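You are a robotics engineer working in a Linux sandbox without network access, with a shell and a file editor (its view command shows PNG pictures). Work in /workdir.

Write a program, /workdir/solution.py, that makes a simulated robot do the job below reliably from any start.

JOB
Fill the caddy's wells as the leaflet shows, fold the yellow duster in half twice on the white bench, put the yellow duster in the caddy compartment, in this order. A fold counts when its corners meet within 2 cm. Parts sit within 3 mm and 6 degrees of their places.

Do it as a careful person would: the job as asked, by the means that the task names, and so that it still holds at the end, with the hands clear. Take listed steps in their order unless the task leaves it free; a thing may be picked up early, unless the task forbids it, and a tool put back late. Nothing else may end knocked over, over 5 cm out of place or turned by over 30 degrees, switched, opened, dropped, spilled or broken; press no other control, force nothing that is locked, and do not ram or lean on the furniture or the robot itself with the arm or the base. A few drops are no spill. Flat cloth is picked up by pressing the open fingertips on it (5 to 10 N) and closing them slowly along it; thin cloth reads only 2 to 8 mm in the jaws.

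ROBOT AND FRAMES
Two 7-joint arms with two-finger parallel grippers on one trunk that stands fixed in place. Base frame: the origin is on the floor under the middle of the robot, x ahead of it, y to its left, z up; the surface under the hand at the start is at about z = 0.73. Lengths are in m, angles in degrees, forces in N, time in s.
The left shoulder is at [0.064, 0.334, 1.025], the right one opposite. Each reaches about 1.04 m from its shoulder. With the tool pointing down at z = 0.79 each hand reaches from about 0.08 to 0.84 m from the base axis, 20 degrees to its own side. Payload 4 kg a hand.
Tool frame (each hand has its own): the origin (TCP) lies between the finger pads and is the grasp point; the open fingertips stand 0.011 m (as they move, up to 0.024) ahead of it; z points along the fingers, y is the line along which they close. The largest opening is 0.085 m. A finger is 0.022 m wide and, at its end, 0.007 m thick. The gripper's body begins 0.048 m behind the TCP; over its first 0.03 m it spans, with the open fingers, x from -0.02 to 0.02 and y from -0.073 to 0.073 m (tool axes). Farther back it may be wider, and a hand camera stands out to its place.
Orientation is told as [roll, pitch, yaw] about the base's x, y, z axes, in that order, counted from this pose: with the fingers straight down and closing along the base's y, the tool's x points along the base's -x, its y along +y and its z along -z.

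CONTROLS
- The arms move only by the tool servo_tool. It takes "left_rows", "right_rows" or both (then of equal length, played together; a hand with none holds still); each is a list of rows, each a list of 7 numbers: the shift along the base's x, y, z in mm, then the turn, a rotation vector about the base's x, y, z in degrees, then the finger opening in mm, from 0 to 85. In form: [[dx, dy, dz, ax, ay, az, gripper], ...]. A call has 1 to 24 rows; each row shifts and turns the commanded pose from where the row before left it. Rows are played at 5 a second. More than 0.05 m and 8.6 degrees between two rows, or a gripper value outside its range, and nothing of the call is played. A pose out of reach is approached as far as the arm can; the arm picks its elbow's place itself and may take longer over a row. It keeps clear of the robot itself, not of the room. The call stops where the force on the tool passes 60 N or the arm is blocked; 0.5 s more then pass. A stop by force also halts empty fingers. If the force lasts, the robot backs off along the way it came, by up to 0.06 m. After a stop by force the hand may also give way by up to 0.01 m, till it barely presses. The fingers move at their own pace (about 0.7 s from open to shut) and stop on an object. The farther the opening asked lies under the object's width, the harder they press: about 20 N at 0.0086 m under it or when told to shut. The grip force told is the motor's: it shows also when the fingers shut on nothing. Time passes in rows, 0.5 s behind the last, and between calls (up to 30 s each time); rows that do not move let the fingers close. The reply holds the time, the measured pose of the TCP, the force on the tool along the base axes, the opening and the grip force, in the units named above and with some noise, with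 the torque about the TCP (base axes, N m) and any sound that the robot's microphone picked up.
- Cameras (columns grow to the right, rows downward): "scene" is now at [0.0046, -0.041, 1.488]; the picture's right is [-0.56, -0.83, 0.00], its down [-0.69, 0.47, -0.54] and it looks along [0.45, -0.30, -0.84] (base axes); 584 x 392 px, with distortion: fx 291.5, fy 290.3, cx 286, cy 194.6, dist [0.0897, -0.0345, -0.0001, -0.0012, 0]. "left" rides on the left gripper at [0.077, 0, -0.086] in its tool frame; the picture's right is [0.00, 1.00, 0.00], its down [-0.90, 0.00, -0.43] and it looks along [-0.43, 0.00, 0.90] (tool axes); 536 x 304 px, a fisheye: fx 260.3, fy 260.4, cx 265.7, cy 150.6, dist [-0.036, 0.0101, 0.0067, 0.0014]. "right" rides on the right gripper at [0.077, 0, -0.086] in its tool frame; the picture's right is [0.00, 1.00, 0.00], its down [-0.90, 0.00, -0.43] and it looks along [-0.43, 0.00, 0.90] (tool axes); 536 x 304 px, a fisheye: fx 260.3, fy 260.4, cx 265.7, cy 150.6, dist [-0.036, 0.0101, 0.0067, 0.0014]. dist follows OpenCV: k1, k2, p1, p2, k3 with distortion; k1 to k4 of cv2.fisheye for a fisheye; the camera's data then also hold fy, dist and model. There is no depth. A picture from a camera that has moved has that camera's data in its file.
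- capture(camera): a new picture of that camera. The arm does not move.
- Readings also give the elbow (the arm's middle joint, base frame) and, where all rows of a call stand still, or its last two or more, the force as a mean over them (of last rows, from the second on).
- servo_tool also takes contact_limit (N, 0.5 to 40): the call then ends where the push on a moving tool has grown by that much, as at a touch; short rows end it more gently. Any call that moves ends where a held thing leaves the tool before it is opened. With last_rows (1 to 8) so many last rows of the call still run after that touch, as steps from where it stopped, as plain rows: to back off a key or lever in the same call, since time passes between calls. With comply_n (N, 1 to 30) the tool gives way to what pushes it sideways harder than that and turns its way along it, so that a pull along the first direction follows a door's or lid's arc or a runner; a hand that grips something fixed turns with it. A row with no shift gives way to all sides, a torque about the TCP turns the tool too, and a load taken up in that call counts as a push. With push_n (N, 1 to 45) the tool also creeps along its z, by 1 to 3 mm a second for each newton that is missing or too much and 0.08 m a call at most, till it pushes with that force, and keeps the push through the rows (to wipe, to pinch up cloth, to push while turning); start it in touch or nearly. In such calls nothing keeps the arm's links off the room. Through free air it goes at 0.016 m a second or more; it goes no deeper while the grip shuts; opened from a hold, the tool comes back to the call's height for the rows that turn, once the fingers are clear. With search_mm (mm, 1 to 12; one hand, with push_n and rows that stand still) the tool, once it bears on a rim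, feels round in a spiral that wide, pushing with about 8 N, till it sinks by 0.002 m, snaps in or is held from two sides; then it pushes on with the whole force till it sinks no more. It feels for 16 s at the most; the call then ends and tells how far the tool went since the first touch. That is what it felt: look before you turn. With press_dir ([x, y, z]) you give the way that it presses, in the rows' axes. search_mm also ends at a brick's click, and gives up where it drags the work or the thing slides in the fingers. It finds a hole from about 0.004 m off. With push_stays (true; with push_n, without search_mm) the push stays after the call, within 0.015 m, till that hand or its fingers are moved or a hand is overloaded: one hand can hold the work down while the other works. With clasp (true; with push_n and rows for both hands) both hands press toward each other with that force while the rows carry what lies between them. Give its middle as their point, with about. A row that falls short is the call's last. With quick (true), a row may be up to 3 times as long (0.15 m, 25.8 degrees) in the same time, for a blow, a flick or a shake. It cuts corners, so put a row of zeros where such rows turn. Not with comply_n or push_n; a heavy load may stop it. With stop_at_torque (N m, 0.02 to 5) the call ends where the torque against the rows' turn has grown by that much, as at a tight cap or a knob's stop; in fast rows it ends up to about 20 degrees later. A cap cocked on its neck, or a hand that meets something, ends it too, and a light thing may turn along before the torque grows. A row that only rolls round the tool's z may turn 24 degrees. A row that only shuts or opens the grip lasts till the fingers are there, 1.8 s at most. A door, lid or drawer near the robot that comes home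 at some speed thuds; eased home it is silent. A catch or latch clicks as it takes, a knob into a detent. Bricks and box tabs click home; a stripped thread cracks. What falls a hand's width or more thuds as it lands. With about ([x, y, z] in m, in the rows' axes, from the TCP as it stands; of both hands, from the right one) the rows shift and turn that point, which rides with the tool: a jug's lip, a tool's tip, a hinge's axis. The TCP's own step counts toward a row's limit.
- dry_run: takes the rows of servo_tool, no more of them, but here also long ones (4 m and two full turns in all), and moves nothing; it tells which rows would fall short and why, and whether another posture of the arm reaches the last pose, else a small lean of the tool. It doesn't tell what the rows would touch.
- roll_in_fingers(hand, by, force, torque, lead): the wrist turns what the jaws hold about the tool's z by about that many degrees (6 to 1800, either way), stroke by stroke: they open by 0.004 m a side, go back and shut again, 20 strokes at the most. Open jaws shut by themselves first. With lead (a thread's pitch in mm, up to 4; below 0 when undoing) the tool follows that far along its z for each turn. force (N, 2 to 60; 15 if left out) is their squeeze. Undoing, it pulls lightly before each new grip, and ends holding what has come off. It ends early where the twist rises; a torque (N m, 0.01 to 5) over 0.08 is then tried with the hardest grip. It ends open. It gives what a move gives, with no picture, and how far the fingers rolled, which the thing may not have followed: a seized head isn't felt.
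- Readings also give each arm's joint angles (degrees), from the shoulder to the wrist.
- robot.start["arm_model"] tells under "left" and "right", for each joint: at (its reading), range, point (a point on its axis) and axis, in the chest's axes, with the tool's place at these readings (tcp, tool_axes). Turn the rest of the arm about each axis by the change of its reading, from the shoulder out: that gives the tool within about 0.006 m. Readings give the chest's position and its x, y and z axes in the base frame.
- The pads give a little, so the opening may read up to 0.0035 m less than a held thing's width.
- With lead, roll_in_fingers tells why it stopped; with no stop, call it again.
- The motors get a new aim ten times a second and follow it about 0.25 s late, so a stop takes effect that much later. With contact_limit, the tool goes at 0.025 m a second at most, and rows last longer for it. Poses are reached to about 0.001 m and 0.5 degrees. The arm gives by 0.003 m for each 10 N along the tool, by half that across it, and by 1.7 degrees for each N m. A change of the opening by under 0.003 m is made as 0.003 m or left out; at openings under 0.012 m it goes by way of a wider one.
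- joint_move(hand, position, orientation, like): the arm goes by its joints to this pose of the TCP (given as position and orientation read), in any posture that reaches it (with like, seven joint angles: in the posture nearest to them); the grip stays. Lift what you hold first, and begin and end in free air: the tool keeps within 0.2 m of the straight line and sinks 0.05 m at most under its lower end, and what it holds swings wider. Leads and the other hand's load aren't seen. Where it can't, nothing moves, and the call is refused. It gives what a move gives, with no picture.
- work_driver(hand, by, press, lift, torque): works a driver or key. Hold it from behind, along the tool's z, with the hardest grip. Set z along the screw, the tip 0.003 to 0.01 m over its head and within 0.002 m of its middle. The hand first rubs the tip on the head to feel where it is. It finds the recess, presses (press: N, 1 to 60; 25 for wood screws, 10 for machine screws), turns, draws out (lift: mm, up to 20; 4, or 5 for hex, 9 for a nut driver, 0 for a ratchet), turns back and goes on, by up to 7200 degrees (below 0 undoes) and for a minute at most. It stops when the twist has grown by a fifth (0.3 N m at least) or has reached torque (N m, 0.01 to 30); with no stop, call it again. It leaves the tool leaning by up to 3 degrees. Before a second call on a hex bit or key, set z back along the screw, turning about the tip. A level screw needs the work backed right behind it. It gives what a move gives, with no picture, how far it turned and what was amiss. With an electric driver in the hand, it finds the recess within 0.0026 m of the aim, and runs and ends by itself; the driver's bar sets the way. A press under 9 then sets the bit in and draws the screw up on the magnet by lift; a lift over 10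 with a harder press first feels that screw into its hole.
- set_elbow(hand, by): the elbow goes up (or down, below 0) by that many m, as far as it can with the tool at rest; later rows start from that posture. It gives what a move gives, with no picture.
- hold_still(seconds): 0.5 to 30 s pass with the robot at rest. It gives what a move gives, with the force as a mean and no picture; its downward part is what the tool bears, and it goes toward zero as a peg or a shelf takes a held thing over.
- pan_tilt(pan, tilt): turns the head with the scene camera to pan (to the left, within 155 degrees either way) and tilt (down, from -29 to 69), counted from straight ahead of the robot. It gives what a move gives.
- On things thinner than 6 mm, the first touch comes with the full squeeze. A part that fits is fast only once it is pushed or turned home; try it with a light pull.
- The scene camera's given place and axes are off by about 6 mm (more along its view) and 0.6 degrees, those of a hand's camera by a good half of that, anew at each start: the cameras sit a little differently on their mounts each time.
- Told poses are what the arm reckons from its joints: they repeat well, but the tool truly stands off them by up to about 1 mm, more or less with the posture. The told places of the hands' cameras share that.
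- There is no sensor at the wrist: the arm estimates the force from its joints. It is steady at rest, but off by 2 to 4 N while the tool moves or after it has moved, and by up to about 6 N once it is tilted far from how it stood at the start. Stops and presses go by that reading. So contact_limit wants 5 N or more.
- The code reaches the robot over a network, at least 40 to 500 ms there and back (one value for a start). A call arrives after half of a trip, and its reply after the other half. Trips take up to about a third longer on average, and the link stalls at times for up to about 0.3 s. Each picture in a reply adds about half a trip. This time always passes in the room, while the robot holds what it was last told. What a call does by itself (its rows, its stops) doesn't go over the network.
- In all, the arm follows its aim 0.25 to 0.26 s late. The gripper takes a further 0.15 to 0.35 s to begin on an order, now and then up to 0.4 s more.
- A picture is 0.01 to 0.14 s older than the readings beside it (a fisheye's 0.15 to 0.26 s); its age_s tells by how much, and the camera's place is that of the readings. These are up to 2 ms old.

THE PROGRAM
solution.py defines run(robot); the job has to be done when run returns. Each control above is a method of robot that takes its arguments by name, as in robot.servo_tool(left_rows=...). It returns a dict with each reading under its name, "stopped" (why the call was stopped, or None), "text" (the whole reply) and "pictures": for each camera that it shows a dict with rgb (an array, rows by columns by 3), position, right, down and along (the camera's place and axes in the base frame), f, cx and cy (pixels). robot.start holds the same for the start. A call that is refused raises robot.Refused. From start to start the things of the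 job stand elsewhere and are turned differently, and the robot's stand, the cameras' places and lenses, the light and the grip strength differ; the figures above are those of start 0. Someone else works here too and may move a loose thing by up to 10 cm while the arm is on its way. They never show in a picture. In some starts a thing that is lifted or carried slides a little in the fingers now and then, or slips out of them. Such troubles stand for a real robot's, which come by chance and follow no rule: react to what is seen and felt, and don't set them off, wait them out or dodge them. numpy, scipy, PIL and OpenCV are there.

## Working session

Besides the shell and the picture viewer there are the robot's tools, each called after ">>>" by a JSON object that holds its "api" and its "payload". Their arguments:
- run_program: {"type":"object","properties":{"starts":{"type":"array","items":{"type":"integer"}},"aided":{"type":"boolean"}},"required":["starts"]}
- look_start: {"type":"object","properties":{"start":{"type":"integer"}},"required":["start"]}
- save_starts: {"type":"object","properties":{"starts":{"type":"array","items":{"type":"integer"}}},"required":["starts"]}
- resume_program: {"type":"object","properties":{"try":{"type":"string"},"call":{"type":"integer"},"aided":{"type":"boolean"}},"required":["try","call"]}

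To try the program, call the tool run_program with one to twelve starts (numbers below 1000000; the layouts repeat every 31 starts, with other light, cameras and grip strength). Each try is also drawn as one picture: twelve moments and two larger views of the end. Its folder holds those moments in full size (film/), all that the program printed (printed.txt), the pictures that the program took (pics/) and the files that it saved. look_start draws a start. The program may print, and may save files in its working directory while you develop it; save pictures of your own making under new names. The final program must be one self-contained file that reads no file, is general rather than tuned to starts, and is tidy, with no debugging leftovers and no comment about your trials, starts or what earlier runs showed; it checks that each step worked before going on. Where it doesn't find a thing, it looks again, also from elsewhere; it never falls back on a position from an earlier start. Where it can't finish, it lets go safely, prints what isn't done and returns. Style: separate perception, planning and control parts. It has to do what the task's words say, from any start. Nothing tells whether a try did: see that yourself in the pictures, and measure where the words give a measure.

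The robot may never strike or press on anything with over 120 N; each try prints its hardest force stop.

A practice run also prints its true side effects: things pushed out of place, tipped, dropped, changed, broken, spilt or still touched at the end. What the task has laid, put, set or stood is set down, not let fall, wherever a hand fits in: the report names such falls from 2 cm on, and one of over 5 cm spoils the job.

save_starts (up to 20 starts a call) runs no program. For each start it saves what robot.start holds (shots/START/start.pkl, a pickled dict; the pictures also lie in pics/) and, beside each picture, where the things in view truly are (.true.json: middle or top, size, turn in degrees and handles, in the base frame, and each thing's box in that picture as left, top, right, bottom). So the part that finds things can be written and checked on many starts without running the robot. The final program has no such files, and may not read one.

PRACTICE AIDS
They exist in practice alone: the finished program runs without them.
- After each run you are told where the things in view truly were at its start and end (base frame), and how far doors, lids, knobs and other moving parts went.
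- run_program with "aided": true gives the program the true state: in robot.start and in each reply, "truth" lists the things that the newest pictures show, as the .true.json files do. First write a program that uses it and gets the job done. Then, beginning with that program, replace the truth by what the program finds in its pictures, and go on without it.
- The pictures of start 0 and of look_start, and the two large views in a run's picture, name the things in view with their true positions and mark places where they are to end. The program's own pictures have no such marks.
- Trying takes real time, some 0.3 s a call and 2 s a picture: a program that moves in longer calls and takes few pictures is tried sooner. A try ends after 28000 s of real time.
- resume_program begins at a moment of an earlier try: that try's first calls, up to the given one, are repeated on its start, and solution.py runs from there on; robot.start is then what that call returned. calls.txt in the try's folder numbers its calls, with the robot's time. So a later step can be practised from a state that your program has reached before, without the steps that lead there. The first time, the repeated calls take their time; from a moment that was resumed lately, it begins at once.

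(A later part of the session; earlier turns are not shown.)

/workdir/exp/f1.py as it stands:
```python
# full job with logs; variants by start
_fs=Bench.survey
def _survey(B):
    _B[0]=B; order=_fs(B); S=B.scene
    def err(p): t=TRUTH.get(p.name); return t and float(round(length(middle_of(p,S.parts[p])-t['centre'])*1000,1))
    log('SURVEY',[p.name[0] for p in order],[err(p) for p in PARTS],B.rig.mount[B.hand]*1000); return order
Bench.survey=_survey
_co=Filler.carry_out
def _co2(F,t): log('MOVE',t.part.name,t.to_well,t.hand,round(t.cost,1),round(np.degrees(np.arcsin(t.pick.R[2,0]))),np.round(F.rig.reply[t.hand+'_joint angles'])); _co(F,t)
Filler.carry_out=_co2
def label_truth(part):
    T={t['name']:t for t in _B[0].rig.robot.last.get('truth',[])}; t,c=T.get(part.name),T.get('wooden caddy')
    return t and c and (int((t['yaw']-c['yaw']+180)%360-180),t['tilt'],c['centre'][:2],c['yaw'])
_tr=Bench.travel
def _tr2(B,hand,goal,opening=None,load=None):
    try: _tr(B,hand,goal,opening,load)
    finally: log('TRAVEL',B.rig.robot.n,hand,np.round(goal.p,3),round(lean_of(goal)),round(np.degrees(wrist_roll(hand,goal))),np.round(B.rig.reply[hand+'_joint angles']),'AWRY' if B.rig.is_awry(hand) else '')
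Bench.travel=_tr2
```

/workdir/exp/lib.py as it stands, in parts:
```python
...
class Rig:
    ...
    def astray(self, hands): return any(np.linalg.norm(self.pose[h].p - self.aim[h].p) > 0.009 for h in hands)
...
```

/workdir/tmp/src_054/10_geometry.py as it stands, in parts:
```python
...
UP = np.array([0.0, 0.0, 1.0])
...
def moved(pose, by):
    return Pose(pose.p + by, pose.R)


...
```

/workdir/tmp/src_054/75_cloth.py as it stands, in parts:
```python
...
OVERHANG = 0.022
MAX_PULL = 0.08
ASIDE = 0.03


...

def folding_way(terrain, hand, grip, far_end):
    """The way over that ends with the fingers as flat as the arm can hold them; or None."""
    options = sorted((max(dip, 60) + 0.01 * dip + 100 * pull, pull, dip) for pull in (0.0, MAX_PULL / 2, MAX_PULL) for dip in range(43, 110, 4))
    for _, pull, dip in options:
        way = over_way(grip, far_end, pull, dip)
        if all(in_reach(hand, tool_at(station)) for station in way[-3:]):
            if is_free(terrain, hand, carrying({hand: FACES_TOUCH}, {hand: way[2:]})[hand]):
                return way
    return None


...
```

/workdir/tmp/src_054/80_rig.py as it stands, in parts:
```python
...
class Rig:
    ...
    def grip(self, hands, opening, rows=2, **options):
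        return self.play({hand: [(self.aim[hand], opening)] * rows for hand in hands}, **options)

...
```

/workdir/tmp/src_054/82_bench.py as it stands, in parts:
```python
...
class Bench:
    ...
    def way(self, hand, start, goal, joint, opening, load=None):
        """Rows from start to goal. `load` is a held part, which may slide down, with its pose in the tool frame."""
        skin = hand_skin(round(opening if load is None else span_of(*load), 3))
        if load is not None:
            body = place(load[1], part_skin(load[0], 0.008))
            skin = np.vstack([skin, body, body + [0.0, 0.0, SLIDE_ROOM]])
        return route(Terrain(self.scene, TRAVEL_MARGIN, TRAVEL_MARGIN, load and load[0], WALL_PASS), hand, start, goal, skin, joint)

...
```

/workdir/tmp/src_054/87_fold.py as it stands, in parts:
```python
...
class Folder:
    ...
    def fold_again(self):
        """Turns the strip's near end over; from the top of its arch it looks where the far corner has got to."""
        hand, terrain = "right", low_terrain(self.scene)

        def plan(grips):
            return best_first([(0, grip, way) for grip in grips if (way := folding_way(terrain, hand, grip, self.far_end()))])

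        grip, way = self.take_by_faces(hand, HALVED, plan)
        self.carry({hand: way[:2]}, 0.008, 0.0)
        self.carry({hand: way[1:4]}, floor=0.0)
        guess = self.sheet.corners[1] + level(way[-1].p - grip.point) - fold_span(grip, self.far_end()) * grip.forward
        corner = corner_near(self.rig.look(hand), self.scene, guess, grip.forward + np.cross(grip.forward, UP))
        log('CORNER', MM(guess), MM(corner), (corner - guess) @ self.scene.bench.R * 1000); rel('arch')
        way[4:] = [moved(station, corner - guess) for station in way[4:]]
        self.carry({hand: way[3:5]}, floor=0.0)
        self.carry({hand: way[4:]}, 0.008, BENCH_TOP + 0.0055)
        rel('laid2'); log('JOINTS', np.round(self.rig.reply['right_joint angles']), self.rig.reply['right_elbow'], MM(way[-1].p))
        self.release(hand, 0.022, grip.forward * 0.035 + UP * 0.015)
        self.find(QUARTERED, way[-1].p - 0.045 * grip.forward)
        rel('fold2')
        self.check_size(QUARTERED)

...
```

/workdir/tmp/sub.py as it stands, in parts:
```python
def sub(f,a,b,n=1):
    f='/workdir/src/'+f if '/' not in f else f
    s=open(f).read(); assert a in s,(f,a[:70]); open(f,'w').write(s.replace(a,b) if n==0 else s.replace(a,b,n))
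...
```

```bash
cd /workdir && cat src/85_fill.py src/90_run.py
```

```text
# --------------------------------------------------------------------------------------
# Control: filling the wells
# --------------------------------------------------------------------------------------

TOUCH = 6.0
SIGHT_HEIGHT = 0.022
SEAT_PLAY = 0.005
LABEL_PLAY = np.radians(3)


class Filler:
    """Moves the parts, one transfer at a time.

    `engaged` tells whether the fingers are down round a part, `hold` its pose in the tool frame once they
    grip it, and `span` its width between them.
    """

    def __init__(self, bench):
        self.bench, self.rig, self.scene = bench, bench.rig, bench.scene
        self.part = self.hand = self.hold = self.span = None
        self.engaged = False

    def fill_all(self):
        for part in self.bench.survey():
            self.fill(part)
            if part.label and not self.face_label(part):
                print(f"{part.name}: its label could not be turned to the front")

    def check_all(self):
        """Sees that all parts still sit in their wells."""
        bench, scene = self.bench, self.scene
        unseen = dict(enumerate(scene.filled))
        for spot in ((0.03, 0.0), (0.09, 0.07), (0.09, -0.07), (0.15, 0.0)):
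            view = bench.look_over(place(scene.caddy, [*spot, 0.0]), 0.89)
            bench.follow_caddy(view)
            unseen = {well: part for well, part in unseen.items() if not is_seated([view], scene, part, well)}
            if not unseen:
                return
        raise Setback("no longer seen in its well: " + ", ".join(part.name for part in unseen.values()))

    def fill(self, part):
        """Puts a part in the next well. After a setback it looks for the part anew, after every second one for all loose parts."""
        bench, scene, setbacks = self.bench, self.scene, 0
        for _ in range(16):
            self.part = part
            try:
                self.carry_out(self.choose(part))
            except Setback as setback:
                print(f"{self.part.name}: {setback}")
                self.get_rid()
                setbacks += 1
                bench.look_again(self.part, everything=setbacks % 2 == 0)
                if length(scene.parts[part].p - scene.next_seat().p) < 0.006:
                    self.confirm(part, bench.look_over(scene.parts[part].p, 0.86))
            if part in scene.filled:
                return
            if setbacks > 6:
                break
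        raise Setback(f"the {part.name} would not go into its well")

    def hands(self):
        return Hands({hand: wrist_roll(hand, self.rig.aim[hand]) for hand in HANDS},
                     {hand: 1.0 * (hand != self.bench.hand) + 0.5 * (hand not in self.bench.calibrated) for hand in HANDS})

    def choose(self, part):
        """The cheapest next transfer that the robot expects to be able to follow."""
        rig, bench = self.rig, self.bench
        for transfer in next_transfers(self.scene, part, self.hands())[:16]:
            hand, load = transfer.hand, (transfer.part, hold_of(transfer.pick, self.scene.parts[transfer.part]))
            opening = opening_for(span_of(*load), FINGER_PLAY)
            bench.use(hand)
            bench.turn_to(hand, transfer.pick.p)
            there = bench.way(hand, rig.aim[hand], transfer.pick, rig.last_joint(hand), opening)
            onward = bench.way(hand, transfer.pick, transfer.put, wrist_roll(hand, transfer.pick), opening, load)
            away = [moved(transfer.put, UP * 0.05)]
            if there and onward and rig.would_reach({hand: there}) and rig.would_reach({hand: there + onward + away}):
                return transfer
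        raise Setback("there is no way to take it")

    def carry_out(self, transfer):
        self.part, self.hand = transfer.part, transfer.hand
        if not self.take(transfer.pick):
            return
        self.rig.shift([self.hand], UP * 0.012, 0.006)
        self.check_grip()
        if transfer.to_well:
            self.insert(transfer.put)
            self.let_go()
            if not self.confirm(self.part, self.rig.look(self.hand)):
                raise Setback("it does not sit in its well")
        else:
            self.set_down(transfer.put)
            self.let_go()
            self.check_put()

    def over(self, tool):
        """The tool raised so that its fingertips are clear of the part."""
        top = place(self.scene.parts[self.part], part_skin(self.part, 0.008))[:, 2].max()
        lowest = place(tool, hand_skin(opening_for(self.span, FINGER_PLAY)))[:, 2].min()
        return moved(tool, UP * (top + 0.012 - lowest))

    def take(self, pick):
        """Grips the part, unless it stands a little otherwise than was planned for."""
        rig, scene, part, hand = self.rig, self.scene, self.part, self.hand
        planned = scene.parts[part]
        self.span = span_of(part, hold_of(pick, planned))
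        self.bench.travel(hand, self.over(pick), opening_for(self.span, FINGER_PLAY))
        pose, score = check_part([rig.look(hand)], scene, part, planned)
        log('TAKE',part.name,round(score,2),(pose.p-planned.p)*1000)
        if score < LIKELY:
            raise Setback("it is not where it was seen")
        scene.parts[part] = pose = settled(scene, part, pose)
        shift = level(middle_of(part, pose) - middle_of(part, planned))
        if length(shift) > 0.004 or pose.R[:, 2] @ planned.R[:, 2] < np.cos(np.radians(7)):
            return False
        aim = rig.corrected(hand, moved(pick, shift))
        rig.move({hand: self.over(aim)})
        self.engaged = True
        if rig.move({hand: aim}, 0.005, contact_limit=TOUCH + 1):
            if rig.pose[hand].p[2] > pick.p[2] + 0.002:
                raise Setback("the fingers met something on the way down")
            rig.shift([hand], UP * 0.003)
        rig.grip([hand], 0.0, 1)
        rig.rest()
        self.hold = hold_of(rig.pose[hand], pose)
        self.check_grip()
        return True

    def holds(self):
        return self.hold is not None and -0.008 < self.rig.width(self.hand) - self.span < 0.002

    def check_grip(self):
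        if not self.holds():
            raise Setback("it is not in the fingers")

    def carry_to(self, tool):
        """Takes the part to a pose of the tool and looks how it lies in the fingers and where the caddy is.

        Tells whether both are about as they were thought to be.
        """
        rig, scene, part, hand, before = self.rig, self.scene, self.part, self.hand, self.hold
        self.bench.travel(hand, tool, load=(part, before))
        self.check_grip()
        view = rig.look(hand)
        hold, share = find_held(view.without(scene.bodies(without=[part])), part, before)
        if share < 0.28:
            raise Setback("it could not be made out in the fingers")
        self.hold, scene.parts[part] = hold, compose(view.tool, hold)
        astray = self.bench.follow_caddy(view) if view.camera.R[2, 2] < -0.6 else 0.0
        log('SIGHT',round(share,2),(hold.p-before.p)*1000,round(hold_tilt(hold)-hold_tilt(before),1),round(astray*1000,1),rig.width(hand))
        return astray < 0.005 and length(hold.p - before.p) < 0.006 and abs(hold_tilt(hold) - hold_tilt(before)) < 7

    def new_put(self, into):
        clearance = Clearance(self.scene, self.part)
        cost, _, put = best_put(clearance, into(clearance), self.hand, self.hold, [(0.0, self.rig.aim[self.hand])])
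        if not np.isfinite(cost):
            raise Setback("it can't be set down as it lies in the fingers")
        return put

    def set_down(self, put):
        """Lowers the part in the compartment until that bears it."""
        for _ in range(3):
            if self.carry_to(moved(put, UP * SIGHT_HEIGHT)):
                break
            put = self.new_put(into_compartment)
        self.lower(SIGHT_HEIGHT + 0.01)
        self.check_grip()
        self.scene.parts[self.part] = compose(self.rig.pose[self.hand], self.hold)

    def lower(self, most):
        """Down until something bears the hand, and back till it barely presses."""
        if self.rig.shift([self.hand], -UP * most, 0.0025, contact_limit=TOUCH):
            self.rig.shift([self.hand], UP * 0.001)

    def insert(self, put):
        """Sights the part on its well and lowers it; where it lands on the rim, it is felt into the well."""
        rig, scene, part, hand = self.rig, self.scene, self.part, self.hand

        def at(height):
            return tool_for(self.hold, moved(scene.next_seat(), UP * (WELL_DEPTH + height)), swing_and_twist(put.R)[1])

        def way_left():
            return compose(rig.pose[hand], self.hold).p[2] - scene.next_seat().p[2]

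        for _ in range(5):
            if not self.carry_to(at(SIGHT_HEIGHT)):
                put = self.new_put(into_well)
                continue
            rig.move({hand: rig.corrected(hand, at(0.005))}, 0.01)
            rig.shift([hand], -UP * (WELL_DEPTH + 0.01), 0.0025, contact_limit=TOUCH + 1)
            log('DOWN',(compose(rig.pose[hand], self.hold).p-scene.next_seat().p)@tool_frame(at(0).R[:,0])*1000,rig.force(hand))
            for enough, feeling in ((0.003, {}), (SEAT_PLAY, {}), (SEAT_PLAY, {"search_mm": 2.5})):
                if way_left() > enough:
                    rig.press([hand], 8, rows=8, **feeling)
                    log('FELT',feeling,(compose(rig.pose[hand], self.hold).p-scene.next_seat().p)@tool_frame(at(0).R[:,0])*1000,rig.force(hand))
            self.check_grip()
            if way_left() <= SEAT_PLAY:
                rig.shift([hand], UP * 0.001)
                scene.parts[part] = scene.next_seat()
                return
            rig.shift([hand], UP * (max(WELL_DEPTH - way_left(), 0.0) + 0.008), 0.004)
        raise Setback("it would not go into its well")

    def let_go(self):
        """Opens the fingers and raises them clear of the part."""
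        rig, hand = self.rig, self.hand
        if not self.engaged:
            return
        if rig.opening[hand] == 0.0:
            rig.grip([hand], opening_for(self.span, RELEASE_PLAY), 1)
        self.hold, self.engaged = None, False
        rig.settle(hand)
        rig.move({hand: leaned_into_reach(hand, rig.aim[hand].p + UP * 0.065, rig.aim[hand].R)}, 0.015)

    def get_rid(self):
        """Frees the hand: what it holds is set down in the compartment, or failing that right under it."""
        if self.holds():
            try:
                self.set_down(self.new_put(into_compartment))
            except Setback:
                self.lower(0.15 if self.holds() else 0.0)
        self.let_go()

    def check_put(self):
        """Sees that the part is where it was put in the compartment."""
        scene, part = self.scene, self.part
        views = [self.rig.look(self.hand), self.bench.look_over(middle_of(part, scene.parts[part]))]
        pose, score = check_part(views, scene, part, scene.parts[part])
        log('PUT',part.name,round(score,2),(pose.p-scene.parts[part].p)*1000)
        if score < LIKELY:
            raise Setback("it is not where it was put")
        scene.parts[part] = settled(scene, part, pose)

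    def confirm(self, part, view):
        """Counts the part as done if the view shows it seated in the next well."""
        scene, well = self.scene, len(self.scene.filled)
        self.bench.follow_caddy(view)
        if is_seated([view], scene, part, well):
            scene.filled.append(part)
            scene.parts[part] = scene.seat(well)
        return part in scene.filled

    def label_error(self, part):
        """By how much a seated part's label is turned from the front, as seen from the side of the empty wells."""
        bench, scene, well = self.bench, self.scene, self.scene.filled.index(part)
        label = place(scene.seat(well), UP * part.label[1])
        its_end = scene.caddy.R @ along(np.pi + LABEL_ARC / 2)
        view = bench.look_over(label, label[2], (-0.055, 0.0, 0.05), its_end)
        bench.follow_caddy(view)
        return label_turn(view.without(scene.bodies(without=scene.filled)), part, scene.seat(well))

    def face_label(self, part):
        """Turns a seated part, stroke by stroke, until its label is to the front; tells whether it is."""
        for _ in range(6):
            try:
                error = self.label_error(part)
                log('LABEL', part.name, round(np.degrees(error)), label_truth(part))
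                if abs(error) < LABEL_PLAY:
                    return True
                self.twist(twists(self.scene, part, -error, self.hands()))
            except Setback as setback:
                print(f"{part.name}: {setback}")
                self.let_go()
        return False

    def twist(self, options):
        if not options:
            raise Setback("there is no room to turn it")
        _, self.part, _, self.hand, pick, put = options[0]
        log('TWIST', self.hand, round(options[0].cost, 1), round(np.degrees(turn_vector(put.R @ pick.R.T)[2])), round(np.degrees(np.arcsin(pick.R[2, 0]))))
        self.bench.use(self.hand)
        if self.take(pick):
            aim = self.rig.aim[self.hand]
            self.rig.move({self.hand: Pose(aim.p, put.R @ pick.R.T @ aim.R)})
            log('TWISTED', self.rig.force(self.hand))
            self.let_go()
# --------------------------------------------------------------------------------------
# The job
# --------------------------------------------------------------------------------------

STEPS = ("fill the caddy's wells", "fold the duster in half", "fold it in half again", "put it in the compartment")


def worked(step, *arguments):
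    """Does a step and tells whether it worked; if it didn't, prints why."""
    try:
        step(*arguments)
    except Exception as trouble:
        log('EXC', _tb.format_exc()[-700:].replace('\n', ' | '))
        print(f"Stopped: {trouble}")
        return False
    return True


def run(robot):
    bench, undone = Bench(robot), list(STEPS)
    if worked(bench.find_scene):
        filler, folder = Filler(bench), Folder(bench)
        for step in (filler.fill_all, folder.fold_once, folder.fold_again, folder.stow):
            if not worked(step):
                break
            undone.pop(0)
        worked(filler.get_rid)
        worked(folder.let_go)
        if not undone and not worked(filler.check_all):
            undone.append(STEPS[0])
        for hand in HANDS:
            worked(bench.park, hand)
    print("Not done: " + "; ".join(undone) if undone else "Done.")
```

```bash
cd /workdir && cp -r src tmp/src_056 && cat > tmp/e.py <<'P'
from sub import *
sub('src/75_cloth.py','''def folding_way(terrain, hand, grip, far_end):''','''def onto_corner(stations, grip, astray):
    """The last stations of the way over, for a far corner that lies this far astray.

    They end a little inside that corner, since the strip's lower layer may end short of it.
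    """
    return [moved(station, astray + INSIDE_CORNER * np.cross(UP, grip.forward)) for station in stations]


def folding_way(terrain, hand, grip, far_end):''')
sub('src/75_cloth.py','''MAX_PULL = 0.08
''','''MAX_PULL = 0.08
INSIDE_CORNER = 0.0035
''')
sub('src/87_fold.py','''way[4:] = [moved(station, corner - guess) for station in way[4:]]''','''way[4:] = onto_corner(way[4:], grip, corner - guess)''')
P
cat tmp/sub.py; PYTHONPATH=tmp python3 tmp/e.py; diff -r src tmp/src_056; ./build.sh exp/dbg.py exp/cl.py exp/f1.py
```

```text
def sub(f,a,b,n=1):
    f='/workdir/src/'+f if '/' not in f else f
    s=open(f).read(); assert a in s,(f,a[:70]); open(f,'w').write(s.replace(a,b) if n==0 else s.replace(a,b,n))
def between(f,a,b,new):
    f='/workdir/src/'+f if '/' not in f else f
    s=open(f).read(); i=s.index(a); j=len(s) if b is None else s.index(b,i); open(f,'w').write(s[:i]+new+s[j:])
diff -r src/75_cloth.py tmp/src_056/75_cloth.py
21d20
< INSIDE_CORNER = 0.0035
233,240d231
< 
< 
< def onto_corner(stations, grip, astray):
<     """The last stations of the way over, for a far corner that lies this far astray.
< 
<     They end a little inside that corner, since the strip's lower layer may end short of it.
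<     """
<     return [moved(station, astray + INSIDE_CORNER * np.cross(UP, grip.forward)) for station in stations]
diff -r src/87_fold.py tmp/src_056/87_fold.py
299c299
<         way[4:] = onto_corner(way[4:], grip, corner - guess)
---
>         way[4:] = [moved(station, corner - guess) for station in way[4:]]
2920 solution.py
```

>>> {"api": "run_program", "payload": {"starts": [716,717,719,720,721,723,727,730,732,733,734,735], "aided": true}}

```text
start 716: the program ran to its end; ended at 206 s after 116 calls; force stops 0; side effects: wax pot on the floor; picture: runs/057_start716/film.png
truly, at the start (base frame, m): wooden caddy middle [0.499, 0.15, 0.752], turned -45.0 degrees; green wax pot middle [0.642, 0.446, 0.752], turned -157.0 degrees; orange polish bottle middle [0.726, 0.141, 0.768], turned 148.0 degrees; blue polish bottle middle [0.539, 0.412, 0.768], turned 24.0 degrees; white swab tube middle [0.697, 0.222, 0.773], turned -71.0 degrees; red buffing brush middle [0.6, 0.298, 0.775], turned -128.0 degrees; yellow duster middle [0.758, -0.025, 0.73], its own corners [[0.575, -0.023, 0.731], [0.749, -0.202, 0.731], [0.932, -0.029, 0.731], [0.758, 0.151, 0.731]], 100% lying open; white bench top [0.724, 0.12, 0.73], turned -45.0 degrees; caddy compartment top [0.481, 0.132, 0.745], turned -45.0 degrees; door lever middle [0.573, 0.731, 1.021], turned to -0.0 degrees (shut 0.0, open 40.0); door middle [0.369, 0.935, 0.999], turned to 0.0 degrees (shut 0.0, open 100.0)
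truly, at the end (base frame, m): wooden caddy middle [0.499, 0.15, 0.752], turned -45.0 degrees; green wax pot middle [0.129, 0.446, 0.02], turned 44.0 degrees; orange polish bottle middle [0.726, 0.141, 0.768], turned 148.0 degrees; blue polish bottle middle [0.539, 0.412, 0.768], turned 24.0 degrees; white swab tube middle [0.697, 0.222, 0.773], turned -71.0 degrees; red buffing brush middle [0.6, 0.298, 0.775], turned -128.0 degrees; yellow duster middle [0.758, -0.025, 0.73], its own corners [[0.575, -0.023, 0.731], [0.749, -0.202, 0.731], [0.932, -0.029, 0.731], [0.758, 0.151, 0.731]], 100% lying open; white bench top [0.724, 0.12, 0.73], turned -45.0 degrees; caddy compartment top [0.481, 0.132, 0.745], turned -45.0 degrees; door middle [0.369, 0.935, 0.999], turned to 0.0 degrees (shut 0.0, open 100.0); door lever middle [0.573, 0.731, 1.021], turned to -0.0 degrees (shut 0.0, open 40.0)
truly, parts that move: door lever turns from 0 (shut) to 40 (open) degrees: -0 at the start, -0 to -0 on the way, -0 at the end; door turns from 0 (shut) to 100 (open) degrees: 0 at the start, 0 to 0 on the way, 0 at the end
green wax pot: the left hand did not get there: stopped in row 7 (left hand): the held thing left the tool; the commanded pose is now the measured one
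Stopped: not found: green wax pot
Not done: fill the caddy's wells; fold the duster in half; fold it in half again; put it in the compartment

start 717: the program ran to its end; ended at 702 s after 488 calls; force stops 0; side effects: none; picture: runs/057_start717/film.png
truly, at the start (base frame, m): wooden caddy middle [0.402, 0.099, 0.752], turned -47.0 degrees; green wax pot middle [0.474, 0.287, 0.761], turned 168.0 degrees; orange polish bottle middle [0.576, 0.362, 0.768], turned 54.0 degrees; blue polish bottle middle [0.533, -0.033, 0.768], turned -109.0 degrees; white swab tube middle [0.602, 0.152, 0.773], turned 136.0 degrees; red buffing brush middle [0.519, 0.195, 0.775], turned -70.0 degrees; yellow duster middle [0.732, -0.155, 0.73], its own corners [[0.554, -0.114, 0.731], [0.685, -0.326, 0.731], [0.901, -0.195, 0.731], [0.769, 0.017, 0.731]], 100% lying open; white bench top [0.653, 0.049, 0.73], turned -45.0 degrees; caddy compartment top [0.383, 0.081, 0.745], turned -47.0 degrees; light switch rocker middle [0.731, 0.377, 1.193], turned to 7.0 degrees (shut -7.0, open 7.0); polishing project board middle [0.434, 0.128, 0.734], turned -47.0 degrees; polishing kit leaflet middle [0.766, 0.204, 0.863], turned -45.0 degrees; door lever middle [0.503, 0.66, 1.021], turned to -0.0 degrees (shut 0.0, open 40.0)
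truly, at the end (base frame, m): wooden caddy middle [0.402, 0.098, 0.752], turned -47.0 degrees; green wax pot middle [0.409, 0.226, 0.769], turned -46.0 degrees; orange polish bottle middle [0.444, 0.188, 0.785], turned -48.0 degrees; blue polish bottle middle [0.476, 0.153, 0.785], turned -48.0 degrees; white swab tube middle [0.506, 0.12, 0.781], turned -49.0 degrees; red buffing brush middle [0.535, 0.09, 0.783], turned -151.0 degrees; yellow duster middle [0.388, 0.068, 0.751], its own corners [[0.393, -0.016, 0.747], [0.388, -0.017, 0.747], [0.386, -0.013, 0.746], [0.392, -0.006, 0.748]], 27% lying open; white bench top [0.653, 0.049, 0.73], turned -45.0 degrees; caddy compartment top [0.383, 0.081, 0.745], turned -47.0 degrees; door lever middle [0.503, 0.66, 1.021], turned to -0.0 degrees (shut 0.0, open 40.0); polishing project board middle [0.434, 0.128, 0.734], turned -47.0 degrees; light switch rocker middle [0.731, 0.377, 1.193], turned to 7.0 degrees (shut -7.0, open 7.0)
truly, parts that move: light switch rocker turns from -7 (shut) to 7 (open) degrees: 7 at the start, 7 to 7 on the way, 7 at the end; door lever turns from 0 (shut) to 40 (open) degrees: -0 at the start, -0 to -0 on the way, -0 at the end
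Done.

start 719: the program ran to its end; ended at 944 s after 560 calls; force stops 0; side effects: none; picture: runs/057_start719/film.png
truly, at the start (base frame, m): wooden caddy middle [0.395, 0.069, 0.752], turned -139.0 degrees; green wax pot middle [0.518, 0.237, 0.761], turned -45.0 degrees; orange polish bottle middle [0.68, 0.077, 0.744], turned 38.0 degrees; blue polish bottle middle [0.637, 0.041, 0.768], turned -30.0 degrees; white swab tube middle [0.513, 0.354, 0.764], turned 151.0 degrees; red buffing brush middle [0.574, 0.421, 0.766], turned 15.0 degrees; yellow duster middle [0.696, -0.146, 0.73], its own corners [[0.514, -0.165, 0.731], [0.707, -0.323, 0.731], [0.869, -0.13, 0.731], [0.676, 0.027, 0.731]], 100% lying open; white bench top [0.653, 0.049, 0.73], turned -45.0 degrees; caddy compartment top [0.378, 0.089, 0.745], turned -139.0 degrees; light switch rocker middle [0.731, 0.377, 1.193], turned to 7.0 degrees (shut -7.0, open 7.0); door lever middle [0.503, 0.66, 1.021], turned to -0.0 degrees (shut 0.0, open 40.0); polishing kit leaflet middle [0.766, 0.204, 0.863], turned -45.0 degrees; polishing project board middle [0.459, 0.11, 0.734], turned -45.0 degrees
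truly, at the end (base frame, m): wooden caddy middle [0.395, 0.069, 0.752], turned -139.0 degrees; green wax pot middle [0.523, 0.059, 0.769], turned -138.0 degrees; orange polish bottle middle [0.484, 0.024, 0.785], turned -139.0 degrees; blue polish bottle middle [0.447, -0.006, 0.785], turned -139.0 degrees; white swab tube middle [0.414, -0.036, 0.781], turned -139.0 degrees; red buffing brush middle [0.383, -0.064, 0.783], turned 93.0 degrees; yellow duster middle [0.365, 0.087, 0.753], its own corners [[0.279, 0.084, 0.747], [0.281, 0.089, 0.747], [0.285, 0.091, 0.746], [0.29, 0.081, 0.749]], 25% lying open; white bench top [0.653, 0.049, 0.73], turned -45.0 degrees; caddy compartment top [0.377, 0.089, 0.745], turned -139.0 degrees; door lever middle [0.503, 0.66, 1.021], turned to -0.0 degrees (shut 0.0, open 40.0); polishing project board middle [0.459, 0.11, 0.734], turned -45.0 degrees; light switch rocker middle [0.731, 0.377, 1.193], turned to 7.0 degrees (shut -7.0, open 7.0)
truly, parts that move: light switch rocker turns from -7 (shut) to 7 (open) degrees: 7 at the start, 7 to 7 on the way, 7 at the end; door lever turns from 0 (shut) to 40 (open) degrees: -0 at the start, -0 to -0 on the way, -0 at the end
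Done.

start 720: the program ran to its end; ended at 648 s after 440 calls; force stops 0; side effects: none; picture: runs/057_start720/film.png
truly, at the start (base frame, m): wooden caddy middle [0.445, 0.058, 0.752], turned -44.0 degrees; green wax pot middle [0.743, 0.022, 0.753], turned -23.0 degrees; orange polish bottle middle [0.685, 0.061, 0.768], turned -157.0 degrees; blue polish bottle middle [0.476, 0.245, 0.777], turned -67.0 degrees; white swab tube middle [0.607, 0.146, 0.773], turned -44.0 degrees; red buffing brush middle [0.582, 0.331, 0.766], turned -157.0 degrees; yellow duster middle [0.723, -0.131, 0.73], its own corners [[0.54, -0.129, 0.731], [0.713, -0.308, 0.731], [0.897, -0.135, 0.731], [0.723, 0.045, 0.73]], 100% lying open; white bench top [0.689, 0.014, 0.73], turned -45.0 degrees; caddy compartment top [0.427, 0.04, 0.745], turned -44.0 degrees; polishing project board middle [0.474, 0.09, 0.734], turned -44.0 degrees; light switch rocker middle [0.766, 0.342, 1.193], turned to 7.0 degrees (shut -7.0, open 7.0); polishing kit leaflet middle [0.801, 0.169, 0.863], turned -45.0 degrees; door lever middle [0.538, 0.625, 1.021], turned to -0.0 degrees (shut 0.0, open 40.0)
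truly, at the end (base frame, m): wooden caddy middle [0.445, 0.058, 0.752], turned -44.0 degrees; green wax pot middle [0.442, 0.187, 0.769], turned -44.0 degrees; orange polish bottle middle [0.481, 0.152, 0.785], turned -44.0 degrees; blue polish bottle middle [0.515, 0.118, 0.785], turned -44.0 degrees; white swab tube middle [0.547, 0.087, 0.781], turned -44.0 degrees; red buffing brush middle [0.578, 0.058, 0.783], turned 52.0 degrees; yellow duster middle [0.43, 0.028, 0.752], its own corners [[0.443, -0.056, 0.748], [0.442, -0.056, 0.747], [0.44, -0.053, 0.746], [0.443, -0.045, 0.749]], 26% lying open; white bench top [0.689, 0.014, 0.73], turned -45.0 degrees; caddy compartment top [0.427, 0.04, 0.745], turned -44.0 degrees; door lever middle [0.538, 0.625, 1.021], turned to -0.0 degrees (shut 0.0, open 40.0); polishing project board middle [0.474, 0.09, 0.734], turned -44.0 degrees; light switch rocker middle [0.766, 0.342, 1.193], turned to 7.0 degrees (shut -7.0, open 7.0); door middle [0.334, 0.829, 0.999], turned to 0.0 degrees (shut 0.0, open 100.0)
truly, parts that move: light switch rocker turns from -7 (shut) to 7 (open) degrees: 7 at the start, 7 to 7 on the way, 7 at the end; door lever turns from 0 (shut) to 40 (open) degrees: -0 at the start, -0 to -0 on the way, -0 at the end; door turns from 0 (shut) to 100 (open) degrees: 0 at the start, 0 to 0 on the way, 0 at the end
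Done.

start 721: the program ran to its end; ended at 915 s after 497 calls; force stops 0; side effects: none; picture: runs/057_start721/film.png
truly, at the start (base frame, m): wooden caddy middle [0.442, 0.046, 0.752], turned -43.0 degrees; green wax pot middle [0.493, 0.245, 0.761], turned 19.0 degrees; orange polish bottle middle [0.665, 0.098, 0.777], turned -71.0 degrees; blue polish bottle middle [0.572, 0.162, 0.777], turned 158.0 degrees; white swab tube middle [0.482, 0.335, 0.764], turned 97.0 degrees; red buffing brush middle [0.431, 0.304, 0.766], turned -33.0 degrees; yellow duster middle [0.684, -0.133, 0.73], its own corners [[0.501, -0.131, 0.731], [0.674, -0.31, 0.731], [0.857, -0.137, 0.731], [0.684, 0.041, 0.731]], 100% lying open; white bench top [0.653, 0.049, 0.73], turned -45.0 degrees; caddy compartment top [0.424, 0.027, 0.745], turned -43.0 degrees; polishing project board middle [0.471, 0.077, 0.734], turned -43.0 degrees; light switch rocker middle [0.731, 0.377, 1.193], turned to 7.0 degrees (shut -7.0, open 7.0); polishing kit leaflet middle [0.766, 0.204, 0.863], turned -45.0 degrees
truly, at the end (base frame, m): wooden caddy middle [0.441, 0.046, 0.752], turned -43.0 degrees; green wax pot middle [0.438, 0.174, 0.769], turned -43.0 degrees; orange polish bottle middle [0.476, 0.138, 0.785], turned -42.0 degrees; blue polish bottle middle [0.511, 0.106, 0.785], turned -44.0 degrees; white swab tube middle [0.543, 0.076, 0.781], turned -44.0 degrees; red buffing brush middle [0.575, 0.047, 0.783], turned -54.0 degrees; yellow duster middle [0.426, 0.015, 0.752], its own corners [[0.435, -0.07, 0.747], [0.431, -0.068, 0.747], [0.428, -0.065, 0.746], [0.435, -0.061, 0.748]], 27% lying open; white bench top [0.653, 0.049, 0.73], turned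 -45.0 degrees; caddy compartment top [0.424, 0.027, 0.745], turned -43.0 degrees; door lever middle [0.502, 0.66, 1.021], turned to -0.0 degrees (shut 0.0, open 40.0); polishing project board middle [0.471, 0.077, 0.734], turned -43.0 degrees
truly, parts that move: light switch rocker turns from -7 (shut) to 7 (open) degrees: 7 at the start, 7 to 7 on the way, 7 at the end; door lever turns from 0 (shut) to 40 (open) degrees: -0 at the start, -0 to -0 on the way, -0 at the end
green wax pot: it is not where it was seen
Done.

start 723: the program ran to its end; ended at 707 s after 498 calls; force stops 0; side effects: none; picture: runs/057_start723/film.png
truly, at the start (base frame, m): wooden caddy middle [0.483, 0.09, 0.752], turned 137.0 degrees; green wax pot middle [0.581, 0.247, 0.761], turned 18.0 degrees; orange polish bottle middle [0.729, 0.122, 0.768], turned -156.0 degrees; blue polish bottle middle [0.477, 0.358, 0.768], turned -59.0 degrees; white swab tube middle [0.554, 0.303, 0.773], turned 163.0 degrees; red buffing brush middle [0.559, 0.419, 0.766], turned 62.0 degrees; yellow duster middle [0.732, -0.137, 0.73], its own corners [[0.549, -0.132, 0.731], [0.719, -0.314, 0.731], [0.905, -0.144, 0.731], [0.735, 0.038, 0.731]], 100% lying open; white bench top [0.689, 0.085, 0.73], turned -45.0 degrees; caddy compartment top [0.501, 0.109, 0.745], turned 137.0 degrees; polishing kit leaflet middle [0.801, 0.239, 0.863], turned -45.0 degrees; polishing project board middle [0.494, 0.145, 0.734], turned -45.0 degrees; door lever middle [0.538, 0.695, 1.021], turned to -0.0 degrees (shut 0.0, open 40.0)
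truly, at the end (base frame, m): wooden caddy middle [0.483, 0.09, 0.752], turned 137.0 degrees; green wax pot middle [0.486, -0.039, 0.769], turned 137.0 degrees; orange polish bottle middle [0.449, -0.004, 0.785], turned 136.0 degrees; blue polish bottle middle [0.413, 0.028, 0.785], turned 137.0 degrees; white swab tube middle [0.381, 0.059, 0.781], turned 137.0 degrees; red buffing brush middle [0.35, 0.088, 0.783], turned 12.0 degrees; yellow duster middle [0.513, 0.106, 0.751], its own corners [[0.52, 0.018, 0.747], [0.518, 0.026, 0.747], [0.519, 0.027, 0.746], [0.519, 0.029, 0.749]], 26% lying open; white bench top [0.689, 0.085, 0.73], turned -45.0 degrees; caddy compartment top [0.5, 0.109, 0.745], turned 137.0 degrees; door middle [0.334, 0.899, 0.999], turned to 0.0 degrees (shut 0.0, open 100.0); door lever middle [0.538, 0.695, 1.021], turned to -0.0 degrees (shut 0.0, open 40.0)
truly, parts that move: door lever turns from 0 (shut) to 40 (open) degrees: -0 at the start, -0 to -0 on the way, -0 at the end; door turns from 0 (shut) to 100 (open) degrees: 0 at the start, 0 to 0 on the way, 0 at the end
Done.

start 727: the program ran to its end; ended at 693 s after 491 calls; force stops 0; side effects: none; picture: runs/057_start727/film.png
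truly, at the start (base frame, m): wooden caddy middle [0.464, -0.027, 0.752], turned -45.0 degrees; green wax pot middle [0.597, 0.112, 0.761], turned -34.0 degrees; orange polish bottle middle [0.683, -0.034, 0.768], turned 83.0 degrees; blue polish bottle middle [0.527, 0.183, 0.777], turned 82.0 degrees; white swab tube middle [0.579, 0.247, 0.764], turned -76.0 degrees; red buffing brush middle [0.423, 0.187, 0.766], turned -2.0 degrees; yellow duster middle [0.735, -0.222, 0.73], its own corners [[0.552, -0.226, 0.731], [0.731, -0.399, 0.731], [0.908, -0.22, 0.731], [0.729, -0.048, 0.731]], 100% lying open; white bench top [0.689, -0.057, 0.73], turned -45.0 degrees; caddy compartment top [0.445, -0.045, 0.745], turned -45.0 degrees; polishing project board middle [0.494, 0.004, 0.734], turned -45.0 degrees; polishing kit leaflet middle [0.801, 0.098, 0.863], turned -45.0 degrees; door lever middle [0.538, 0.554, 1.021], turned to -0.0 degrees (shut 0.0, open 40.0)
truly, at the end (base frame, m): wooden caddy middle [0.464, -0.027, 0.752], turned -45.0 degrees; green wax pot middle [0.465, 0.101, 0.769], turned -44.0 degrees; orange polish bottle middle [0.502, 0.064, 0.785], turned -46.0 degrees; blue polish bottle middle [0.536, 0.03, 0.785], turned -45.0 degrees; white swab tube middle [0.567, -0.001, 0.781], turned -45.0 degrees; red buffing brush middle [0.597, -0.031, 0.783], turned -12.0 degrees; yellow duster middle [0.443, -0.061, 0.752], its own corners [[0.457, -0.146, 0.749], [0.456, -0.144, 0.746], [0.464, -0.135, 0.746], [0.449, -0.134, 0.751]], 25% lying open; white bench top [0.689, -0.057, 0.73], turned -45.0 degrees; caddy compartment top [0.445, -0.046, 0.745], turned -45.0 degrees; door lever middle [0.538, 0.554, 1.021], turned to -0.0 degrees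 (shut 0.0, open 40.0); light switch rocker middle [0.766, 0.271, 1.193], turned to 7.0 degrees (shut -7.0, open 7.0); door middle [0.334, 0.758, 0.999], turned to 0.0 degrees (shut 0.0, open 100.0); polishing project board middle [0.494, 0.003, 0.734], turned -45.0 degrees
truly, parts that move: door lever turns from 0 (shut) to 40 (open) degrees: -0 at the start, -0 to -0 on the way, -0 at the end; door turns from 0 (shut) to 100 (open) degrees: 0 at the start, 0 to 0 on the way, 0 at the end; light switch rocker turns from -7 (shut) to 7 (open) degrees: 7 at the start, 7 to 7 on the way, 7 at the end
Done.

start 730: the program ran to its end; ended at 747 s after 530 calls; force stops 0; side effects: none; picture: runs/057_start730/film.png
truly, at the start (base frame, m): wooden caddy middle [0.36, -0.212, 0.752], turned -87.0 degrees; green wax pot middle [0.618, -0.078, 0.752], turned -157.0 degrees; orange polish bottle middle [0.535, -0.207, 0.777], turned -8.0 degrees; blue polish bottle middle [0.492, -0.389, 0.769], turned -126.0 degrees; white swab tube middle [0.529, -0.287, 0.773], turned 81.0 degrees; red buffing brush middle [0.532, -0.101, 0.775], turned -159.0 degrees; yellow duster middle [0.419, -0.504, 0.73], its own corners [[0.291, -0.373, 0.731], [0.286, -0.622, 0.731], [0.539, -0.629, 0.731], [0.543, -0.38, 0.731]], 100% lying open; white bench top [0.497, -0.377, 0.73], turned -90.0 degrees; caddy compartment top [0.334, -0.213, 0.745], turned -87.0 degrees; polishing project board middle [0.403, -0.21, 0.734], turned -87.0 degrees; primer can middle [0.717, -0.677, 0.809], turned -105.0 degrees; polishing kit leaflet middle [0.686, -0.347, 0.863], turned -90.0 degrees; door lever middle [0.822, 0.161, 1.021], turned to -0.0 degrees (shut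 0.0, open 40.0)
truly, at the end (base frame, m): wooden caddy middle [0.36, -0.212, 0.752], turned -87.0 degrees; green wax pot middle [0.448, -0.117, 0.769], turned -88.0 degrees; orange polish bottle middle [0.45, -0.169, 0.785], turned -86.0 degrees; blue polish bottle middle [0.452, -0.218, 0.785], turned -88.0 degrees; white swab tube middle [0.455, -0.262, 0.781], turned -88.0 degrees; red buffing brush middle [0.457, -0.303, 0.783], turned -179.0 degrees; yellow duster middle [0.329, -0.225, 0.751], its own corners [[0.277, -0.293, 0.747], [0.276, -0.288, 0.747], [0.277, -0.285, 0.746], [0.28, -0.285, 0.749]], 25% lying open; white bench top [0.497, -0.377, 0.73], turned -90.0 degrees; caddy compartment top [0.334, -0.213, 0.745], turned -87.0 degrees
truly, parts that move: door lever turns from 0 (shut) to 40 (open) degrees: -0 at the start, -0 to -0 on the way, -0 at the end
Done.

start 732: the program ran to its end; ended at 839 s after 520 calls; force stops 0; side effects: none; picture: runs/057_start732/film.png
truly, at the start (base frame, m): wooden caddy middle [0.511, -0.021, 0.752], turned 147.0 degrees; green wax pot middle [0.523, 0.328, 0.752], turned 32.0 degrees; orange polish bottle middle [0.632, 0.134, 0.777], turned -131.0 degrees; blue polish bottle middle [0.45, 0.202, 0.777], turned 92.0 degrees; white swab tube middle [0.557, 0.286, 0.764], turned 134.0 degrees; red buffing brush middle [0.759, 0.035, 0.766], turned -139.0 degrees; yellow duster middle [0.723, -0.131, 0.73], its own corners [[0.54, -0.129, 0.731], [0.713, -0.308, 0.731], [0.897, -0.135, 0.731], [0.723, 0.045, 0.731]], 100% lying open; white bench top [0.689, 0.014, 0.73], turned -45.0 degrees; caddy compartment top [0.526, 0.001, 0.745], turned 147.0 degrees; polishing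 project board middle [0.494, 0.074, 0.734], turned -45.0 degrees; polishing kit leaflet middle [0.801, 0.169, 0.863], turned -45.0 degrees; door lever middle [0.538, 0.625, 1.021], turned to -0.0 degrees (shut 0.0, open 40.0)
truly, at the end (base frame, m): wooden caddy middle [0.51, -0.02, 0.752], turned 146.0 degrees; green wax pot middle [0.535, -0.146, 0.769], turned 146.0 degrees; orange polish bottle middle [0.491, -0.117, 0.785], turned 146.0 degrees; blue polish bottle middle [0.452, -0.091, 0.785], turned 146.0 degrees; white swab tube middle [0.415, -0.066, 0.781], turned 144.0 degrees; red buffing brush middle [0.38, -0.044, 0.783], turned 2.0 degrees; yellow duster middle [0.535, 0.004, 0.752], its own corners [[0.558, -0.08, 0.747], [0.551, -0.078, 0.747], [0.549, -0.074, 0.746], [0.556, -0.069, 0.748]], 26% lying open; white bench top [0.689, 0.014, 0.73], turned -45.0 degrees; caddy compartment top [0.525, 0.002, 0.745], turned 146.0 degrees; door lever middle [0.538, 0.625, 1.021], turned to -0.0 degrees (shut 0.0, open 40.0); polishing project board middle [0.494, 0.074, 0.734], turned -45.0 degrees; door middle [0.334, 0.829, 0.999], turned to 0.0 degrees (shut 0.0, open 100.0)
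truly, parts that move: door lever turns from 0 (shut) to 40 (open) degrees: -0 at the start, -0 to -0 on the way, -0 at the end; door turns from 0 (shut) to 100 (open) degrees: 0 at the start, 0 to 0 on the way, 0 at the end; light switch rocker turns from -7 (shut) to 7 (open) degrees: 7 at the start, 7 to 7 on the way, 7 at the end
Done.

start 733: the program ran to its end; ended at 811 s after 571 calls; force stops 0; side effects: none; picture: runs/057_start733/film.png
truly, at the start (base frame, m): wooden caddy middle [0.439, -0.015, 0.752], turned -43.0 degrees; green wax pot middle [0.544, 0.252, 0.752], turned 138.0 degrees; orange polish bottle middle [0.613, 0.067, 0.777], turned 123.0 degrees; blue polish bottle middle [0.68, -0.008, 0.744], turned 39.0 degrees; white swab tube middle [0.676, -0.042, 0.764], turned 30.0 degrees; red buffing brush middle [0.564, 0.108, 0.775], turned -43.0 degrees; yellow duster middle [0.723, -0.202, 0.73], its own corners [[0.54, -0.2, 0.731], [0.713, -0.379, 0.731], [0.897, -0.205, 0.731], [0.723, -0.026, 0.731]], 100% lying open; white bench top [0.689, -0.057, 0.73], turned -45.0 degrees; caddy compartment top [0.421, -0.034, 0.745], turned -43.0 degrees; polishing project board middle [0.468, 0.017, 0.734], turned -43.0 degrees; polishing kit leaflet middle [0.801, 0.098, 0.863], turned -45.0 degrees; light switch rocker middle [0.766, 0.271, 1.193], turned to 7.0 degrees (shut -7.0, open 7.0); door lever middle [0.538, 0.554, 1.021], turned to -0.0 degrees (shut 0.0, open 40.0)
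truly, at the end (base frame, m): wooden caddy middle [0.438, -0.015, 0.752], turned -43.0 degrees; green wax pot middle [0.435, 0.113, 0.769], turned -45.0 degrees; orange polish bottle middle [0.473, 0.077, 0.785], turned -44.0 degrees; blue polish bottle middle [0.509, 0.045, 0.785], turned -43.0 degrees; white swab tube middle [0.542, 0.015, 0.781], turned -41.0 degrees; red buffing brush middle [0.572, -0.014, 0.783], turned -54.0 degrees; yellow duster middle [0.424, -0.048, 0.751], its own corners [[0.434, -0.133, 0.747], [0.43, -0.131, 0.747], [0.432, -0.128, 0.746], [0.433, -0.123, 0.748]], 26% lying open; white bench top [0.689, -0.057, 0.73], turned -45.0 degrees; caddy compartment top [0.421, -0.034, 0.745], turned -43.0 degrees; door lever middle [0.538, 0.554, 1.021], turned to -0.0 degrees (shut 0.0, open 40.0); polishing project board middle [0.468, 0.017, 0.734], turned -43.0 degrees; light switch rocker middle [0.766, 0.271, 1.193], turned to 7.0 degrees (shut -7.0, open 7.0); door middle [0.334, 0.758, 0.999], turned to 0.0 degrees (shut 0.0, open 100.0)
truly, parts that move: light switch rocker turns from -7 (shut) to 7 (open) degrees: 7 at the start, 7 to 7 on the way, 7 at the end; door lever turns from 0 (shut) to 40 (open) degrees: -0 at the start, -0 to -0 on the way, -0 at the end; door turns from 0 (shut) to 100 (open) degrees: 0 at the start, 0 to 0 on the way, 0 at the end
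white swab tube: it is not where it was put
Done.

start 734: the program ran to its end; ended at 622 s after 430 calls; force stops 0; side effects: none; picture: runs/057_start734/film.png
truly, at the start (base frame, m): wooden caddy middle [0.413, 0.077, 0.752], turned -45.0 degrees; green wax pot middle [0.507, 0.248, 0.761], turned -44.0 degrees; orange polish bottle middle [0.616, 0.138, 0.777], turned 50.0 degrees; blue polish bottle middle [0.558, 0.166, 0.777], turned -67.0 degrees; white swab tube middle [0.682, 0.038, 0.765], turned -12.0 degrees; red buffing brush middle [0.658, 0.092, 0.766], turned 158.0 degrees; yellow duster middle [0.687, -0.095, 0.73], its own corners [[0.504, -0.093, 0.731], [0.678, -0.273, 0.731], [0.861, -0.099, 0.731], [0.688, 0.08, 0.731]], 100% lying open; white bench top [0.653, 0.049, 0.73], turned -45.0 degrees; caddy compartment top [0.395, 0.058, 0.745], turned -45.0 degrees; polishing project board middle [0.444, 0.107, 0.734], turned -45.0 degrees; polishing kit leaflet middle [0.756, 0.201, 0.863], turned -45.0 degrees; light switch rocker middle [0.731, 0.377, 1.193], turned to 7.0 degrees (shut -7.0, open 7.0); door lever middle [0.503, 0.66, 1.021], turned to -0.0 degrees (shut 0.0, open 40.0)
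truly, at the end (base frame, m): wooden caddy middle [0.413, 0.077, 0.752], turned -45.0 degrees; green wax pot middle [0.415, 0.205, 0.769], turned -44.0 degrees; orange polish bottle middle [0.451, 0.169, 0.785], turned -45.0 degrees; blue polish bottle middle [0.485, 0.134, 0.785], turned -44.0 degrees; white swab tube middle [0.517, 0.104, 0.781], turned -44.0 degrees; red buffing brush middle [0.546, 0.074, 0.783], turned 158.0 degrees; yellow duster middle [0.397, 0.046, 0.75], its own corners [[0.407, -0.037, 0.747], [0.406, -0.039, 0.747], [0.404, -0.035, 0.746], [0.406, -0.029, 0.749]], 27% lying open; white bench top [0.653, 0.049, 0.73], turned -45.0 degrees; caddy compartment top [0.395, 0.058, 0.745], turned -45.0 degrees; door lever middle [0.503, 0.66, 1.021], turned to -0.0 degrees (shut 0.0, open 40.0); polishing project board middle [0.444, 0.107, 0.734], turned -45.0 degrees; light switch rocker middle [0.731, 0.377, 1.193], turned to 7.0 degrees (shut -7.0, open 7.0)
truly, parts that move: light switch rocker turns from -7 (shut) to 7 (open) degrees: 7 at the start, 7 to 7 on the way, 7 at the end; door lever turns from 0 (shut) to 40 (open) degrees: -0 at the start, -0 to -0 on the way, -0 at the end
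Done.

start 735: the program ran to its end; ended at 796 s after 488 calls; force stops 0; side effects: none; picture: runs/057_start735/film.png
truly, at the start (base frame, m): wooden caddy middle [0.43, 0.06, 0.752], turned -44.0 degrees; green wax pot middle [0.517, 0.219, 0.761], turned -44.0 degrees; orange polish bottle middle [0.64, 0.028, 0.768], turned -129.0 degrees; blue polish bottle middle [0.473, 0.261, 0.777], turned -44.0 degrees; white swab tube middle [0.5, 0.354, 0.764], turned 152.0 degrees; red buffing brush middle [0.65, 0.109, 0.775], turned -29.0 degrees; yellow duster middle [0.729, -0.136, 0.73], its own corners [[0.546, -0.127, 0.731], [0.713, -0.313, 0.731], [0.902, -0.146, 0.731], [0.736, 0.039, 0.731]], 100% lying open; white bench top [0.653, 0.049, 0.73], turned -45.0 degrees; caddy compartment top [0.412, 0.041, 0.745], turned -44.0 degrees; polishing project board middle [0.46, 0.091, 0.734], turned -44.0 degrees; polishing kit leaflet middle [0.747, 0.199, 0.863], turned -45.0 degrees; door lever middle [0.503, 0.66, 1.021], turned to -0.0 degrees (shut 0.0, open 40.0)
truly, at the end (base frame, m): wooden caddy middle [0.43, 0.059, 0.752], turned -44.0 degrees; green wax pot middle [0.429, 0.187, 0.769], turned -44.0 degrees; orange polish bottle middle [0.467, 0.151, 0.785], turned -44.0 degrees; blue polish bottle middle [0.5, 0.119, 0.785], turned -44.0 degrees; white swab tube middle [0.532, 0.088, 0.781], turned -47.0 degrees; red buffing brush middle [0.563, 0.059, 0.783], turned -31.0 degrees; yellow duster middle [0.417, 0.028, 0.75], its own corners [[0.423, -0.057, 0.747], [0.428, -0.055, 0.747], [0.425, -0.051, 0.746], [0.425, -0.049, 0.749]], 27% lying open; white bench top [0.653, 0.049, 0.73], turned -45.0 degrees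; caddy compartment top [0.412, 0.041, 0.745], turned -44.0 degrees; door lever middle [0.503, 0.66, 1.021], turned to -0.0 degrees (shut 0.0, open 40.0); light switch rocker middle [0.731, 0.377, 1.193], turned to 7.0 degrees (shut -7.0, open 7.0); polishing project board middle [0.46, 0.09, 0.734], turned -44.0 degrees; polishing kit leaflet middle [0.747, 0.199, 0.863], turned -45.0 degrees
truly, parts that move: door lever turns from 0 (shut) to 40 (open) degrees: -0 at the start, -0 to -0 on the way, -0 at the end; light switch rocker turns from -7 (shut) to 7 (open) degrees: 7 at the start, 7 to 7 on the way, 7 at the end
Done.
```

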